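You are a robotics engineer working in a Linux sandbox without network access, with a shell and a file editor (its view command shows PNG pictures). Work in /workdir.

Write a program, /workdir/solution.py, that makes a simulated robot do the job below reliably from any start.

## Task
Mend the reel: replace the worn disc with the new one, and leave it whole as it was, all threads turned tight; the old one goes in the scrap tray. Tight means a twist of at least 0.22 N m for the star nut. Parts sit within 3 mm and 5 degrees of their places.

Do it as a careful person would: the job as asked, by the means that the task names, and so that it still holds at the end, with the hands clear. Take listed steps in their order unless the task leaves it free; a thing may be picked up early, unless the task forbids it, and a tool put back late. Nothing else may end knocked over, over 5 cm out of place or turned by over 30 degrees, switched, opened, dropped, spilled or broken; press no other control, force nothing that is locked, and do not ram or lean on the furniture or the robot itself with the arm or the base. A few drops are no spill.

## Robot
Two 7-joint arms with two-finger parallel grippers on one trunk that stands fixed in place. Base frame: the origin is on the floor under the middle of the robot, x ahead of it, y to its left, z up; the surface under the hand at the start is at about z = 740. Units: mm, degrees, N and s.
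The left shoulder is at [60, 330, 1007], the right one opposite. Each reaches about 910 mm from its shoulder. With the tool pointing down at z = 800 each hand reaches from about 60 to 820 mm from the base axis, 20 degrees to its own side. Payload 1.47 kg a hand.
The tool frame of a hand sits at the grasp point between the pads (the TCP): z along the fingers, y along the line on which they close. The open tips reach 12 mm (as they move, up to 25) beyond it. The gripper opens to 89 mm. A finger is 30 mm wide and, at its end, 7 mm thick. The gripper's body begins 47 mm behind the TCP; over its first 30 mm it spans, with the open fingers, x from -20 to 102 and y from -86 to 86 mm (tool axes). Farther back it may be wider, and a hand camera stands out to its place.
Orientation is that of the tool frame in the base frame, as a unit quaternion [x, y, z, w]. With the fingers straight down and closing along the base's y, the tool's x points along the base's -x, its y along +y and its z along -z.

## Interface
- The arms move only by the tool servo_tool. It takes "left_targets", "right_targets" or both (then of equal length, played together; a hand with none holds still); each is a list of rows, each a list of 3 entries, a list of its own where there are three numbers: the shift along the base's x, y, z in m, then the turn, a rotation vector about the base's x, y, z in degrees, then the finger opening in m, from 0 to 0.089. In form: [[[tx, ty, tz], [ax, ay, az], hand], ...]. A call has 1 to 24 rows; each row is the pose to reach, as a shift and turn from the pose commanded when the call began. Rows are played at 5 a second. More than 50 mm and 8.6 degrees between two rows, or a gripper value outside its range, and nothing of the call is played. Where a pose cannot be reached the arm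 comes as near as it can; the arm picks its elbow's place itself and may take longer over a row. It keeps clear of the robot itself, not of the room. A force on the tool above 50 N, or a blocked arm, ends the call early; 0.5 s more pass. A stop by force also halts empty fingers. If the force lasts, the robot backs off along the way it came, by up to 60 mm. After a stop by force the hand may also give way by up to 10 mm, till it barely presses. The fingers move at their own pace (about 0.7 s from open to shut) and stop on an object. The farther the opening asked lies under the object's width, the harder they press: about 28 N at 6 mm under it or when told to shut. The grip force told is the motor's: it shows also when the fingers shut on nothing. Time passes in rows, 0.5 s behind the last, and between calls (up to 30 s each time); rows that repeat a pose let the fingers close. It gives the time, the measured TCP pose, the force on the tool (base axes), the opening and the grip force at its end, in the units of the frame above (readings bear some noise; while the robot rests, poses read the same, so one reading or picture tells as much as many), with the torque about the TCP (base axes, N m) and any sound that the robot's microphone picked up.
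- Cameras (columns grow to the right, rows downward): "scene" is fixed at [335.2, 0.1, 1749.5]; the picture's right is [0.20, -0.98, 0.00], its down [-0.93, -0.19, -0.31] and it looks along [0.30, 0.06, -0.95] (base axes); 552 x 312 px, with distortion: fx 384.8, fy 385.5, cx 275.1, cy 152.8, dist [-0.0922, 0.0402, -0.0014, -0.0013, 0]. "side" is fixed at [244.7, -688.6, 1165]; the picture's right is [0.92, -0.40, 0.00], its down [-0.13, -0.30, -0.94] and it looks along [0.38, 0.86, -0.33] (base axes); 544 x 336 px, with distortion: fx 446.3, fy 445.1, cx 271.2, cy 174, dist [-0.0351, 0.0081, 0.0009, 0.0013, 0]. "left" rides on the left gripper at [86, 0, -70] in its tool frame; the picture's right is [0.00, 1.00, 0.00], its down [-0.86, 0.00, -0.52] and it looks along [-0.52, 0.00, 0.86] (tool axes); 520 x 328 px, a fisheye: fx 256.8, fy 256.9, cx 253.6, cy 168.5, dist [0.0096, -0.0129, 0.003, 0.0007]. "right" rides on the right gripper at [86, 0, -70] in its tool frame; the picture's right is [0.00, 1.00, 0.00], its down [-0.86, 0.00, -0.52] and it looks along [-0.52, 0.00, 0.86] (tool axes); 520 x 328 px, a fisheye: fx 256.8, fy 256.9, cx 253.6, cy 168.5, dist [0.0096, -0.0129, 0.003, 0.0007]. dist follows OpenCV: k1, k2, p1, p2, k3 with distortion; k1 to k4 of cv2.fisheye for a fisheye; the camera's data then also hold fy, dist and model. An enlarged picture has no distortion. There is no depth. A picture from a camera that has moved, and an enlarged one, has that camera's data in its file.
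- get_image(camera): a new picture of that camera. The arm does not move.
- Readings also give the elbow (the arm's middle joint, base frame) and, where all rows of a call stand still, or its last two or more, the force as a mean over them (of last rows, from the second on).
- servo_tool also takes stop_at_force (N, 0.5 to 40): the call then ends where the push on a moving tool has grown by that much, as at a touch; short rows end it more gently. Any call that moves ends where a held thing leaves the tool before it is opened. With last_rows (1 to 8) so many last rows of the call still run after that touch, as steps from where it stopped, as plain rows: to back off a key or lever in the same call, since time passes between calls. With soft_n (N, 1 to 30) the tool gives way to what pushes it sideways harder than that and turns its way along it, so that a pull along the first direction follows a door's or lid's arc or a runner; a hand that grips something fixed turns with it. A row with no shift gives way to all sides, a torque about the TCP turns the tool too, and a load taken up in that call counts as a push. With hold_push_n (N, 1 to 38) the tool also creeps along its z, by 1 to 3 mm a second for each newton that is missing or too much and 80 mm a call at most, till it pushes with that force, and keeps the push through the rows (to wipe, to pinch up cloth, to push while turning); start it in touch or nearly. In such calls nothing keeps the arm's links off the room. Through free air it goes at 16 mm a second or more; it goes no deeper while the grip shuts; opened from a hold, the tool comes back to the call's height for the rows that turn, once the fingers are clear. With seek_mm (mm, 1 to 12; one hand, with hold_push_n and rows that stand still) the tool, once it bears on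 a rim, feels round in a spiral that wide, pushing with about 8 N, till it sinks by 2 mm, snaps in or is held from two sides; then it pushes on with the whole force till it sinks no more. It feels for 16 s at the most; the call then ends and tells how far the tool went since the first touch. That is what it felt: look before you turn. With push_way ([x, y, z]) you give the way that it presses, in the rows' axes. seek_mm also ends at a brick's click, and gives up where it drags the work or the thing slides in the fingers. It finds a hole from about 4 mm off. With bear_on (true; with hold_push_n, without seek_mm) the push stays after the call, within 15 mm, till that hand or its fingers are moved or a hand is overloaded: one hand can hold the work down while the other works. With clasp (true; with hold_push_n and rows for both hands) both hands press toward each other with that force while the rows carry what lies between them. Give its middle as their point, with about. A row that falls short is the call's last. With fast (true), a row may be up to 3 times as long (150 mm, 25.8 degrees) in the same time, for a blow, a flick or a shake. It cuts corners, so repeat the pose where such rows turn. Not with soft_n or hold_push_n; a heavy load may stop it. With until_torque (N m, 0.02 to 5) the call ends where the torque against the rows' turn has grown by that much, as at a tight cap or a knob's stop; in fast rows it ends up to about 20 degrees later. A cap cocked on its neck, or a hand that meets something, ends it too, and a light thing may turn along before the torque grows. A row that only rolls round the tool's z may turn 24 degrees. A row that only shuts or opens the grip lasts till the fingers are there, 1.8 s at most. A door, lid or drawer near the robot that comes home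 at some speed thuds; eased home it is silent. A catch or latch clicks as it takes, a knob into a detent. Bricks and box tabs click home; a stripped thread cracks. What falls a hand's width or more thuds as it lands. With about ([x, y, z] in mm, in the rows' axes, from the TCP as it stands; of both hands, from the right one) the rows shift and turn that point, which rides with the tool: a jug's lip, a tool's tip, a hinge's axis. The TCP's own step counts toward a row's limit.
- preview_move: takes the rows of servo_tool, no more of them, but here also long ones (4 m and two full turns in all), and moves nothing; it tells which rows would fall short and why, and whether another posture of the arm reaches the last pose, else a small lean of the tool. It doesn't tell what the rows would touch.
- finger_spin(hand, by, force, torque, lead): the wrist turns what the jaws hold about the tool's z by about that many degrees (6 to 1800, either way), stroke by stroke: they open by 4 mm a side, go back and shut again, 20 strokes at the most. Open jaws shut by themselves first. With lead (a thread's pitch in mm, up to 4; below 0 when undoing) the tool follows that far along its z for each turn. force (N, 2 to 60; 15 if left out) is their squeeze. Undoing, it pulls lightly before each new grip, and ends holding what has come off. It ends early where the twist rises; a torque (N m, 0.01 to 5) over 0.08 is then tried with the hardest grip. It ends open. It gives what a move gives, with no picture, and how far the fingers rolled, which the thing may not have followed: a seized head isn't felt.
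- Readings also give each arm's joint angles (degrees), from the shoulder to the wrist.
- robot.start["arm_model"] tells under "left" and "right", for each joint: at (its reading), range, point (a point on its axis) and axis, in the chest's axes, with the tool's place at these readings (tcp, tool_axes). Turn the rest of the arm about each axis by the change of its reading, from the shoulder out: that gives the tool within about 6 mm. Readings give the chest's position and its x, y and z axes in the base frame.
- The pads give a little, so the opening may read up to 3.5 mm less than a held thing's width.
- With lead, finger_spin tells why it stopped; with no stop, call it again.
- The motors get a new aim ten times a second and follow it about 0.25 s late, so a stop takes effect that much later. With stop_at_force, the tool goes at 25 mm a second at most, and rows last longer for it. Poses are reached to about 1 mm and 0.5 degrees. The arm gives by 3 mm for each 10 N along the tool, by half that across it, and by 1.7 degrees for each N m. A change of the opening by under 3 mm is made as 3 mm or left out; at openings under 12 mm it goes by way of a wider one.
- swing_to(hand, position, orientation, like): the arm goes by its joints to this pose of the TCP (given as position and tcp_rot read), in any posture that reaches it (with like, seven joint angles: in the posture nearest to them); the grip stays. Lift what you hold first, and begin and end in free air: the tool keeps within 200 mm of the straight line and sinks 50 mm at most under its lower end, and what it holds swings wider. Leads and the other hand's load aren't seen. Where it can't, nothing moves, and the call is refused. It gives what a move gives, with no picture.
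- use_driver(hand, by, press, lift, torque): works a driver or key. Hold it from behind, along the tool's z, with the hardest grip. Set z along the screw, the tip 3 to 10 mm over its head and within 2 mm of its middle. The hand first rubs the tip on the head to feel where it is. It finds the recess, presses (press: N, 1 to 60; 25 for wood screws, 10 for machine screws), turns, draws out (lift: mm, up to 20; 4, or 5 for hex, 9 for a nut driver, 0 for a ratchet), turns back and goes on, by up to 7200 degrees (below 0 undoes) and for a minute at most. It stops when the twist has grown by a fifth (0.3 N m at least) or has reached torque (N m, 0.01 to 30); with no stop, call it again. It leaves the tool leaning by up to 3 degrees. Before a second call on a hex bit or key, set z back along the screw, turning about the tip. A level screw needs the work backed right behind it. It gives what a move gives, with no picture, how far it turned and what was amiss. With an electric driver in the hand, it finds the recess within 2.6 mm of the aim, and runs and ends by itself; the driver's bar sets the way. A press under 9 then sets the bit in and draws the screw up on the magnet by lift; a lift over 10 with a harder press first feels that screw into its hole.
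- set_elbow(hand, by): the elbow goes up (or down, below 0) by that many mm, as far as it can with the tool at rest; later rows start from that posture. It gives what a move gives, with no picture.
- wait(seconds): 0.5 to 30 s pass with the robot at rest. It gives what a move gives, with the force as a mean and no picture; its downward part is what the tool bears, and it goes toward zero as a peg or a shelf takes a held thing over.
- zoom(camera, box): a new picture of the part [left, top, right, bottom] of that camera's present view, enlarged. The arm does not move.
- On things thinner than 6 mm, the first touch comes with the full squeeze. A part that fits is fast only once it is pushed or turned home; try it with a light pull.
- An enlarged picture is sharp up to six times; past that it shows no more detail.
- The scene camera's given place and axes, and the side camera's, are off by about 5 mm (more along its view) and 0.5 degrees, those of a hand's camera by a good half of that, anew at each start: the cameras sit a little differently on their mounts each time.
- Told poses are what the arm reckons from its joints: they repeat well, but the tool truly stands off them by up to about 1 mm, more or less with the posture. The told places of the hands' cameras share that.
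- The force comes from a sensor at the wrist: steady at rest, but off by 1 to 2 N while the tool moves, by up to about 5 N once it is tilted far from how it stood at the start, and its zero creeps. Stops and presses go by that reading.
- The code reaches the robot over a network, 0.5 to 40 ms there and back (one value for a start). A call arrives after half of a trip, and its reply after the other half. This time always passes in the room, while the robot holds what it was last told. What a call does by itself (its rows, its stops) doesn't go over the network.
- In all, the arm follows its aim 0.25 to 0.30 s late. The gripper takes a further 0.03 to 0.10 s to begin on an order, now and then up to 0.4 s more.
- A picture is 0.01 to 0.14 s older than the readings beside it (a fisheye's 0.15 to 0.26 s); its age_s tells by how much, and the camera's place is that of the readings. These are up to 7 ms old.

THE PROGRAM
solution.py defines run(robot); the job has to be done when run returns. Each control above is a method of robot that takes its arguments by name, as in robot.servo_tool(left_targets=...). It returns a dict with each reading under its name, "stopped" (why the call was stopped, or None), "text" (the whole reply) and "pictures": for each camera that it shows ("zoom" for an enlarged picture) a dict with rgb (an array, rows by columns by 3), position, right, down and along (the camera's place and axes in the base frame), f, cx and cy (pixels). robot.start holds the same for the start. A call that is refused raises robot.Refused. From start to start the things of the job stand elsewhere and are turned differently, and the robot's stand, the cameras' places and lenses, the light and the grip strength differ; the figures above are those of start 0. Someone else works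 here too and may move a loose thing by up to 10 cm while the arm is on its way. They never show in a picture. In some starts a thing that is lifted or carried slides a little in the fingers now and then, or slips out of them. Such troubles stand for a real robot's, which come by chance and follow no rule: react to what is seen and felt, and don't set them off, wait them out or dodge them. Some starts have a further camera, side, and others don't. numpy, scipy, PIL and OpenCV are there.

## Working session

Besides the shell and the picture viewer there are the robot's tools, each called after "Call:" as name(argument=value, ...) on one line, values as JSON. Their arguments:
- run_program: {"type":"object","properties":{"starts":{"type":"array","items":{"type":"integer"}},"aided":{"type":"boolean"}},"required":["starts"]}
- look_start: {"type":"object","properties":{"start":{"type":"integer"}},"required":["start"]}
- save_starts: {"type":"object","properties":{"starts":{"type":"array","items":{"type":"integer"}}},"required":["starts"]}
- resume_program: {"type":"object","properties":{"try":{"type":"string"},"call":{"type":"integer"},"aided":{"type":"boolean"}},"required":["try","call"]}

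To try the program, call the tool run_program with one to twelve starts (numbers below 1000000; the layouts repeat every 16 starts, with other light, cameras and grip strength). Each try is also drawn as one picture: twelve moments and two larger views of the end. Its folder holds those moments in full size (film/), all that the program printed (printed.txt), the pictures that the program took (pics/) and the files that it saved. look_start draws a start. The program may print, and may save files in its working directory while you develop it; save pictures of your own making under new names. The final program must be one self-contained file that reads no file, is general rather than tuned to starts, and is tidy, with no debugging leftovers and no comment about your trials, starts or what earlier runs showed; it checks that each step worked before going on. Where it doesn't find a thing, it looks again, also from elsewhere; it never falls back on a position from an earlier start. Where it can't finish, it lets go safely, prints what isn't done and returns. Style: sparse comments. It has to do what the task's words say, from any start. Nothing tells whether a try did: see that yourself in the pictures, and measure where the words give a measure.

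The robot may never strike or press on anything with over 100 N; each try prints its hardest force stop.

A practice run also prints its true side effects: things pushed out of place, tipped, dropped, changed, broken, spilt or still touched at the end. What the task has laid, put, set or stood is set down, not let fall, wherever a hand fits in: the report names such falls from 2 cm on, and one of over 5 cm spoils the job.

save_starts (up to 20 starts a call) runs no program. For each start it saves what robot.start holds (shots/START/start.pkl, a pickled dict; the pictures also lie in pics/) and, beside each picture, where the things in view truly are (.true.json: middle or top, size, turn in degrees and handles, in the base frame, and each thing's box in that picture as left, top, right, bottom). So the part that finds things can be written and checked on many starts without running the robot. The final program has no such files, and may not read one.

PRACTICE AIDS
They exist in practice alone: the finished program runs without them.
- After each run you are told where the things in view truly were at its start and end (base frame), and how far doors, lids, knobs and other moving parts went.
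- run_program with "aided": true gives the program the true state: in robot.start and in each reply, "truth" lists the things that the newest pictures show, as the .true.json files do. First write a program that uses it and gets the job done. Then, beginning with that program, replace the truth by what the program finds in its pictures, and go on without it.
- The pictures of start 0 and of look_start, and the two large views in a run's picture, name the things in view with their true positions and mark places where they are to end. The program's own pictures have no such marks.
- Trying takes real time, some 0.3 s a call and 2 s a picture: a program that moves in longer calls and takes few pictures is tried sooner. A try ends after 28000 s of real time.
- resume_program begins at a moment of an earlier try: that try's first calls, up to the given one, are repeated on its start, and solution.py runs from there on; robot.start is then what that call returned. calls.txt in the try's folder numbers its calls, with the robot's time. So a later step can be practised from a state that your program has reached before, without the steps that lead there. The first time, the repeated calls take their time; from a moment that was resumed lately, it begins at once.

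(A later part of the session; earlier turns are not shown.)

View /workdir/runs/033_start1004/film.png

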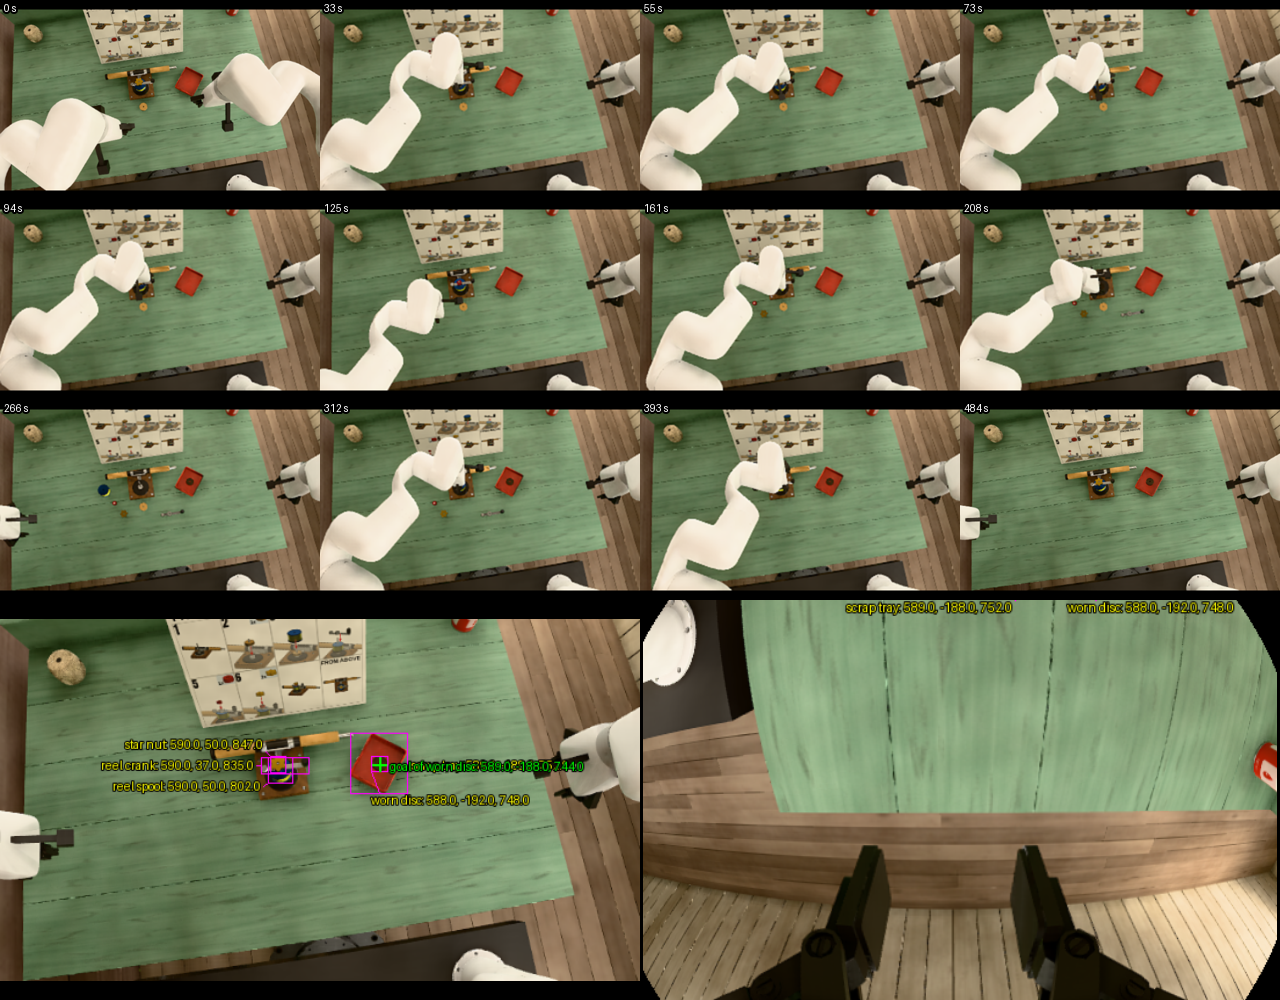

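Call:
run_program(starts=[203])

```text
start 203: the program ran to its end; ended at 524 s after 320 calls; force stops 0; side effects: none; picture: runs/034_start203/film.png
truly, at the start (base frame, mm): new disc middle [770.0, -57.0, 744.0], turned -179.0 degrees; reel spool middle [690.0, 150.0, 802.0], turned -90.0 degrees; reel crank middle [690.0, 136.0, 835.0], turned -90.0 degrees; spring collar middle [690.0, 150.0, 836.0], turned -90.0 degrees; star nut middle [690.0, 150.0, 847.0], turned -90.0 degrees; scrap tray top [612.0, -79.0, 744.0], turned -61.0 degrees; scrap tray middle [612.0, -79.0, 752.0], turned -61.0 degrees
truly, at the end (base frame, mm): new disc middle [690.0, 150.0, 780.0], turned 153.0 degrees; reel spool middle [690.0, 150.0, 802.0], turned -91.0 degrees; reel crank middle [690.0, 137.0, 835.0], turned -90.0 degrees; spring collar middle [690.0, 150.0, 836.0], turned -90.0 degrees; star nut middle [690.0, 150.0, 847.0], turned -3.0 degrees; worn disc middle [612.0, -83.0, 748.0], turned -90.0 degrees; scrap tray top [612.0, -79.0, 744.0], turned -61.0 degrees
The reel is mended.
```

Call:
run_program(starts=[1012,1013,1014,1015,1016,1017,1018,1019,1020,1021,1022,1023])

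```text
start 1012: the program ran to its end; ended at 488 s after 294 calls; force stops 0; side effects: none; picture: runs/035_start1012/film.png
truly, at the start (base frame, mm): new disc middle [476.0, 60.0, 744.0], turned -57.0 degrees; reel spool middle [640.0, 150.0, 802.0], turned -90.0 degrees; reel crank middle [640.0, 136.0, 835.0], turned -90.0 degrees; spring collar middle [640.0, 150.0, 836.0], turned -90.0 degrees; star nut middle [640.0, 150.0, 847.0], turned -90.0 degrees; worn disc middle [640.0, 150.0, 780.0], turned -90.0 degrees; scrap tray top [516.0, -119.0, 744.0], turned -63.0 degrees; scrap tray middle [516.0, -119.0, 752.0], turned -63.0 degrees
truly, at the end (base frame, mm): new disc middle [640.0, 150.0, 780.0], turned -57.0 degrees; reel spool middle [640.0, 150.0, 802.0], turned -90.0 degrees; reel crank middle [640.0, 137.0, 835.0], turned -91.0 degrees; spring collar middle [640.0, 151.0, 836.0], turned -92.0 degrees; star nut middle [640.0, 150.0, 847.0], turned -67.0 degrees; worn disc middle [517.0, -122.0, 748.0], turned -89.0 degrees; scrap tray top [516.0, -119.0, 744.0], turned -63.0 degrees; scrap tray middle [516.0, -119.0, 752.0], turned -63.0 degrees
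The reel is mended.

start 1013: the program ran to its end; ended at 477 s after 288 calls; force stops 0; side effects: none; picture: runs/035_start1013/film.png
truly, at the start (base frame, mm): new disc middle [601.0, -11.0, 744.0], turned -84.0 degrees; reel spool middle [590.0, 100.0, 802.0], turned -90.0 degrees; reel crank middle [590.0, 86.0, 835.0], turned -90.0 degrees; spring collar middle [590.0, 100.0, 836.0], turned -90.0 degrees; star nut middle [590.0, 100.0, 847.0], turned -90.0 degrees; worn disc middle [590.0, 100.0, 780.0], turned -90.0 degrees; scrap tray top [467.0, -69.0, 744.0], turned -105.0 degrees; scrap tray middle [467.0, -69.0, 752.0], turned -105.0 degrees
truly, at the end (base frame, mm): new disc middle [590.0, 100.0, 780.0], turned 165.0 degrees; reel spool middle [590.0, 100.0, 802.0], turned -168.0 degrees; reel crank middle [590.0, 87.0, 835.0], turned -90.0 degrees; spring collar middle [590.0, 101.0, 836.0], turned -94.0 degrees; star nut middle [590.0, 100.0, 847.0], turned 173.0 degrees; worn disc middle [467.0, -70.0, 748.0], turned -90.0 degrees; scrap tray top [467.0, -69.0, 744.0], turned -105.0 degrees
The reel is mended.

start 1014: the program ran to its end; ended at 488 s after 309 calls; force stops 0; side effects: none; picture: runs/035_start1014/film.png
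truly, at the start (base frame, mm): new disc middle [512.0, -64.0, 744.0], turned -20.0 degrees; reel spool middle [640.0, 100.0, 802.0], turned -90.0 degrees; reel crank middle [640.0, 86.0, 835.0], turned -90.0 degrees; spring collar middle [640.0, 100.0, 836.0], turned -90.0 degrees; star nut middle [640.0, 100.0, 847.0], turned -90.0 degrees; scrap tray top [657.0, -142.0, 744.0], turned -67.0 degrees
truly, at the end (base frame, mm): new disc middle [640.0, 100.0, 780.0], turned -15.0 degrees; reel spool middle [640.0, 100.0, 802.0], turned -59.0 degrees; reel crank middle [640.0, 87.0, 835.0], turned -88.0 degrees; spring collar middle [640.0, 101.0, 836.0], turned -92.0 degrees; star nut middle [640.0, 100.0, 847.0], turned -124.0 degrees; worn disc middle [659.0, -143.0, 748.0], turned -91.0 degrees; scrap tray top [657.0, -142.0, 744.0], turned -67.0 degrees
The reel is mended.

start 1015: the program ran to its end; ended at 510 s after 316 calls; force stops 0; side effects: none; picture: runs/035_start1015/film.png
truly, at the start (base frame, mm): new disc middle [673.0, -109.0, 744.0], turned 85.0 degrees; reel spool middle [640.0, 100.0, 802.0], turned -90.0 degrees; reel crank middle [640.0, 86.0, 835.0], turned -90.0 degrees; spring collar middle [640.0, 100.0, 836.0], turned -90.0 degrees; star nut middle [640.0, 100.0, 847.0], turned -90.0 degrees; worn disc middle [640.0, 100.0, 780.0], turned -90.0 degrees; scrap tray top [558.0, -123.0, 744.0], turned 178.0 degrees; scrap tray middle [558.0, -123.0, 752.0], turned 178.0 degrees
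truly, at the end (base frame, mm): new disc middle [640.0, 100.0, 780.0], turned 67.0 degrees; reel spool middle [640.0, 100.0, 802.0], turned -148.0 degrees; reel crank middle [640.0, 87.0, 835.0], turned -90.0 degrees; spring collar middle [640.0, 100.0, 836.0], turned -88.0 degrees; star nut middle [640.0, 100.0, 847.0], turned -127.0 degrees; worn disc middle [558.0, -128.0, 748.0], turned -92.0 degrees; scrap tray top [558.0, -123.0, 744.0], turned 178.0 degrees
The reel is mended.

start 1016: the program ran to its end; ended at 481 s after 307 calls; force stops 0; side effects: none; picture: runs/035_start1016/film.png
truly, at the start (base frame, mm): new disc middle [408.0, 42.0, 744.0], turned 70.0 degrees; reel spool middle [590.0, 50.0, 802.0], turned -90.0 degrees; reel crank middle [590.0, 36.0, 835.0], turned -90.0 degrees; spring collar middle [590.0, 50.0, 836.0], turned -90.0 degrees; star nut middle [590.0, 50.0, 847.0], turned -90.0 degrees; worn disc middle [590.0, 50.0, 780.0], turned -90.0 degrees; scrap tray top [634.0, -238.0, 744.0], turned -122.0 degrees
truly, at the end (base frame, mm): new disc middle [590.0, 50.0, 780.0], turned 75.0 degrees; reel spool middle [590.0, 50.0, 802.0], turned -89.0 degrees; reel crank middle [590.0, 37.0, 835.0], turned -90.0 degrees; spring collar middle [590.0, 50.0, 836.0], turned -95.0 degrees; star nut middle [590.0, 50.0, 847.0], turned 166.0 degrees; worn disc middle [636.0, -239.0, 748.0], turned -70.0 degrees; scrap tray top [634.0, -238.0, 744.0], turned -122.0 degrees; scrap tray middle [634.0, -238.0, 752.0], turned -122.0 degrees
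Trying again: the fingers did not close on the spool
The reel is mended.

start 1017: the program ran to its end; ended at 561 s after 324 calls; force stops 0; side effects: none; picture: runs/035_start1017/film.png
truly, at the start (base frame, mm): new disc middle [477.0, -2.0, 744.0], turned 33.0 degrees; reel spool middle [590.0, 50.0, 802.0], turned -90.0 degrees; reel crank middle [590.0, 36.0, 835.0], turned -90.0 degrees; spring collar middle [590.0, 50.0, 836.0], turned -90.0 degrees; star nut middle [590.0, 50.0, 847.0], turned -90.0 degrees; scrap tray top [574.0, -191.0, 744.0], turned 66.0 degrees; scrap tray middle [574.0, -191.0, 752.0], turned 66.0 degrees
truly, at the end (base frame, mm): new disc middle [590.0, 50.0, 780.0], turned 46.0 degrees; reel spool middle [590.0, 50.0, 802.0], turned -169.0 degrees; reel crank middle [590.0, 37.0, 835.0], turned -92.0 degrees; spring collar middle [590.0, 51.0, 836.0], turned -90.0 degrees; star nut middle [590.0, 50.0, 847.0], turned 49.0 degrees; worn disc middle [576.0, -194.0, 748.0], turned -89.0 degrees; scrap tray top [574.0, -191.0, 744.0], turned 66.0 degrees; scrap tray middle [574.0, -191.0, 752.0], turned 66.0 degrees
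Trying again: the fingers did not close on the crank
The reel is mended.

start 1018: the program ran to its end; ended at 514 s after 314 calls; force stops 0; side effects: none; picture: runs/035_start1018/film.png
truly, at the start (base frame, mm): new disc middle [501.0, -183.0, 744.0], turned -138.0 degrees; reel spool middle [590.0, 100.0, 802.0], turned -90.0 degrees; reel crank middle [590.0, 86.0, 835.0], turned -90.0 degrees; spring collar middle [590.0, 100.0, 836.0], turned -90.0 degrees; star nut middle [590.0, 100.0, 847.0], turned -90.0 degrees; worn disc middle [590.0, 100.0, 780.0], turned -90.0 degrees; scrap tray top [691.0, -177.0, 744.0], turned -56.0 degrees
truly, at the end (base frame, mm): new disc middle [590.0, 100.0, 780.0], turned -133.0 degrees; reel spool middle [590.0, 100.0, 802.0], turned -90.0 degrees; reel crank middle [590.0, 87.0, 835.0], turned -91.0 degrees; spring collar middle [590.0, 100.0, 836.0], turned -90.0 degrees; star nut middle [590.0, 100.0, 847.0], turned 169.0 degrees; worn disc middle [695.0, -179.0, 748.0], turned -50.0 degrees; scrap tray top [691.0, -177.0, 744.0], turned -56.0 degrees
Trying again: the spool slipped out of the fingers
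The reel is mended.

start 1019: the program ran to its end; ended at 526 s after 333 calls; force stops 0; side effects: none; picture: runs/035_start1019/film.png
truly, at the start (base frame, mm): new disc middle [770.0, -57.0, 744.0], turned -179.0 degrees; reel spool middle [690.0, 150.0, 802.0], turned -90.0 degrees; reel crank middle [690.0, 136.0, 835.0], turned -90.0 degrees; spring collar middle [690.0, 150.0, 836.0], turned -90.0 degrees; star nut middle [690.0, 150.0, 847.0], turned -90.0 degrees; worn disc middle [690.0, 150.0, 780.0], turned -90.0 degrees; scrap tray top [612.0, -79.0, 744.0], turned -61.0 degrees; scrap tray middle [612.0, -79.0, 752.0], turned -61.0 degrees
truly, at the end (base frame, mm): new disc middle [690.0, 150.0, 780.0], turned -177.0 degrees; reel spool middle [690.0, 150.0, 802.0], turned -90.0 degrees; reel crank middle [690.0, 137.0, 835.0], turned -90.0 degrees; spring collar middle [690.0, 150.0, 836.0], turned -90.0 degrees; star nut middle [690.0, 150.0, 847.0], turned -73.0 degrees; worn disc middle [614.0, -84.0, 748.0], turned -89.0 degrees; scrap tray top [612.0, -79.0, 744.0], turned -61.0 degrees
The reel is mended.

start 1020: the program ran to its end; ended at 468 s after 291 calls; force stops 0; side effects: none; picture: runs/035_start1020/film.png
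truly, at the start (base frame, mm): new disc middle [499.0, 51.0, 744.0], turned 4.0 degrees; reel spool middle [590.0, 50.0, 802.0], turned -90.0 degrees; reel crank middle [590.0, 36.0, 835.0], turned -90.0 degrees; spring collar middle [590.0, 50.0, 836.0], turned -90.0 degrees; star nut middle [590.0, 50.0, 847.0], turned -90.0 degrees; worn disc middle [590.0, 50.0, 780.0], turned -90.0 degrees; scrap tray top [589.0, -188.0, 744.0], turned 143.0 degrees; scrap tray middle [589.0, -188.0, 752.0], turned 143.0 degrees
truly, at the end (base frame, mm): new disc middle [590.0, 50.0, 780.0], turned 5.0 degrees; reel spool middle [590.0, 50.0, 802.0], turned -90.0 degrees; reel crank middle [590.0, 37.0, 835.0], turned -90.0 degrees; spring collar middle [590.0, 51.0, 836.0], turned -96.0 degrees; star nut middle [590.0, 50.0, 847.0], turned 167.0 degrees; worn disc middle [588.0, -191.0, 748.0], turned -90.0 degrees; scrap tray top [589.0, -188.0, 744.0], turned 143.0 degrees; scrap tray middle [589.0, -188.0, 752.0], turned 143.0 degrees
The reel is mended.

start 1021: the program ran to its end; ended at 503 s after 294 calls; force stops 0; side effects: none; picture: runs/035_start1021/film.png
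truly, at the start (base frame, mm): new disc middle [486.0, 29.0, 744.0], turned 119.0 degrees; reel spool middle [590.0, 150.0, 802.0], turned -90.0 degrees; reel crank middle [590.0, 136.0, 835.0], turned -90.0 degrees; spring collar middle [590.0, 150.0, 836.0], turned -90.0 degrees; star nut middle [590.0, 150.0, 847.0], turned -90.0 degrees; worn disc middle [590.0, 150.0, 780.0], turned -90.0 degrees; scrap tray top [533.0, -116.0, 744.0], turned -170.0 degrees; scrap tray middle [533.0, -116.0, 752.0], turned -170.0 degrees
truly, at the end (base frame, mm): new disc middle [590.0, 150.0, 780.0], turned 74.0 degrees; reel spool middle [590.0, 150.0, 802.0], turned 144.0 degrees; reel crank middle [590.0, 137.0, 835.0], turned -90.0 degrees; spring collar middle [590.0, 151.0, 836.0], turned -94.0 degrees; star nut middle [590.0, 150.0, 847.0], turned 171.0 degrees; worn disc middle [531.0, -118.0, 748.0], turned -89.0 degrees; scrap tray top [533.0, -116.0, 744.0], turned -170.0 degrees
The reel is mended.

start 1022: the program ran to its end; ended at 470 s after 287 calls; force stops 0; side effects: none; picture: runs/035_start1022/film.png
truly, at the start (base frame, mm): new disc middle [631.0, 30.0, 744.0], turned 103.0 degrees; reel spool middle [640.0, 200.0, 802.0], turned -90.0 degrees; reel crank middle [640.0, 186.0, 835.0], turned -90.0 degrees; spring collar middle [640.0, 200.0, 836.0], turned -90.0 degrees; star nut middle [640.0, 200.0, 847.0], turned -90.0 degrees; worn disc middle [640.0, 200.0, 780.0], turned -90.0 degrees; scrap tray top [583.0, -89.0, 744.0], turned -114.0 degrees; scrap tray middle [583.0, -89.0, 752.0], turned -114.0 degrees
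truly, at the end (base frame, mm): new disc middle [640.0, 200.0, 780.0], turned 106.0 degrees; reel spool middle [640.0, 200.0, 802.0], turned -95.0 degrees; reel crank middle [640.0, 187.0, 835.0], turned -89.0 degrees; spring collar middle [640.0, 201.0, 836.0], turned -90.0 degrees; star nut middle [640.0, 200.0, 847.0], turned 173.0 degrees; worn disc middle [584.0, -91.0, 748.0], turned -91.0 degrees; scrap tray top [583.0, -89.0, 744.0], turned -114.0 degrees
The reel is mended.

start 1023: the program ran to its end; ended at 647 s after 361 calls; force stops 0; side effects: none; picture: runs/035_start1023/film.png
truly, at the start (base frame, mm): new disc middle [607.0, -1.0, 744.0], turned 146.0 degrees; reel spool middle [640.0, 150.0, 802.0], turned -90.0 degrees; reel crank middle [640.0, 136.0, 835.0], turned -90.0 degrees; spring collar middle [640.0, 150.0, 836.0], turned -90.0 degrees; star nut middle [640.0, 150.0, 847.0], turned -90.0 degrees; worn disc middle [640.0, 150.0, 780.0], turned -90.0 degrees; scrap tray top [560.0, -145.0, 744.0], turned -57.0 degrees; scrap tray middle [560.0, -145.0, 752.0], turned -57.0 degrees
truly, at the end (base frame, mm): new disc middle [640.0, 150.0, 780.0], turned 144.0 degrees; reel spool middle [640.0, 150.0, 802.0], turned -89.0 degrees; reel crank middle [640.0, 137.0, 835.0], turned -90.0 degrees; spring collar middle [640.0, 151.0, 836.0], turned -90.0 degrees; star nut middle [640.0, 150.0, 847.0], turned 47.0 degrees; worn disc middle [561.0, -147.0, 748.0], turned -90.0 degrees; scrap tray middle [560.0, -145.0, 752.0], turned -57.0 degrees
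Trying again: the star nut slipped out of the fingers
Trying again: the crank slipped out of the fingers
The reel is mended.
```

View /workdir/runs/035_start1023/film.png

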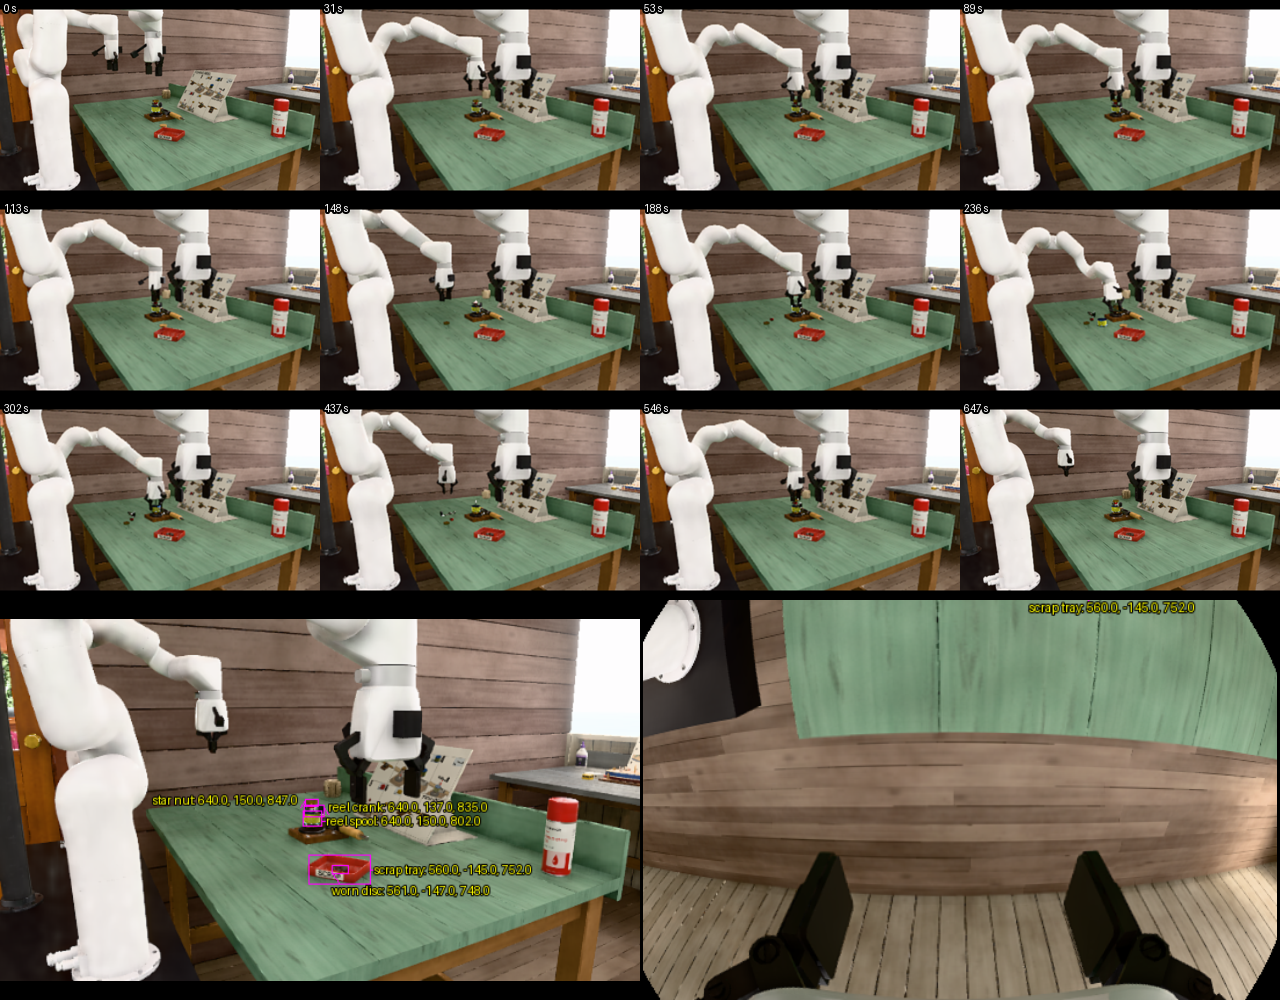

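```bash
cd /workdir && cmp solution.py runs/035_start1023/solution.py && echo same; D="runs/033_start* runs/034_start* runs/035_start*"; for k in "mended" "slipped" "did not close" "caught" "Not done"; do echo "$k: tries $(for d in $D; do grep -l "$k" $d/printed.txt; done | wc -l), lines $(for d in $D; do grep "$k" $d/printed.txt; done | wc -l)"; done; python3 dev/margins.py 031 032 | grep "tight" | cut -c1-120
```

```text
same
mended: tries 25, lines 25
slipped: tries 5, lines 7
did not close: tries 5, lines 5
caught: tries 0, lines 0
Not done: tries 0, lines 0
tight max                  n  24 low [40. 41. 42. 42.] med 45.00 high [49. 49. 55.]  032_start317 031_start307
tight mean3                n  24 low [35.67 36.   36.33 36.33] med 39.00 high [42.33 43.67 44.67]  031_start308 031_star
```

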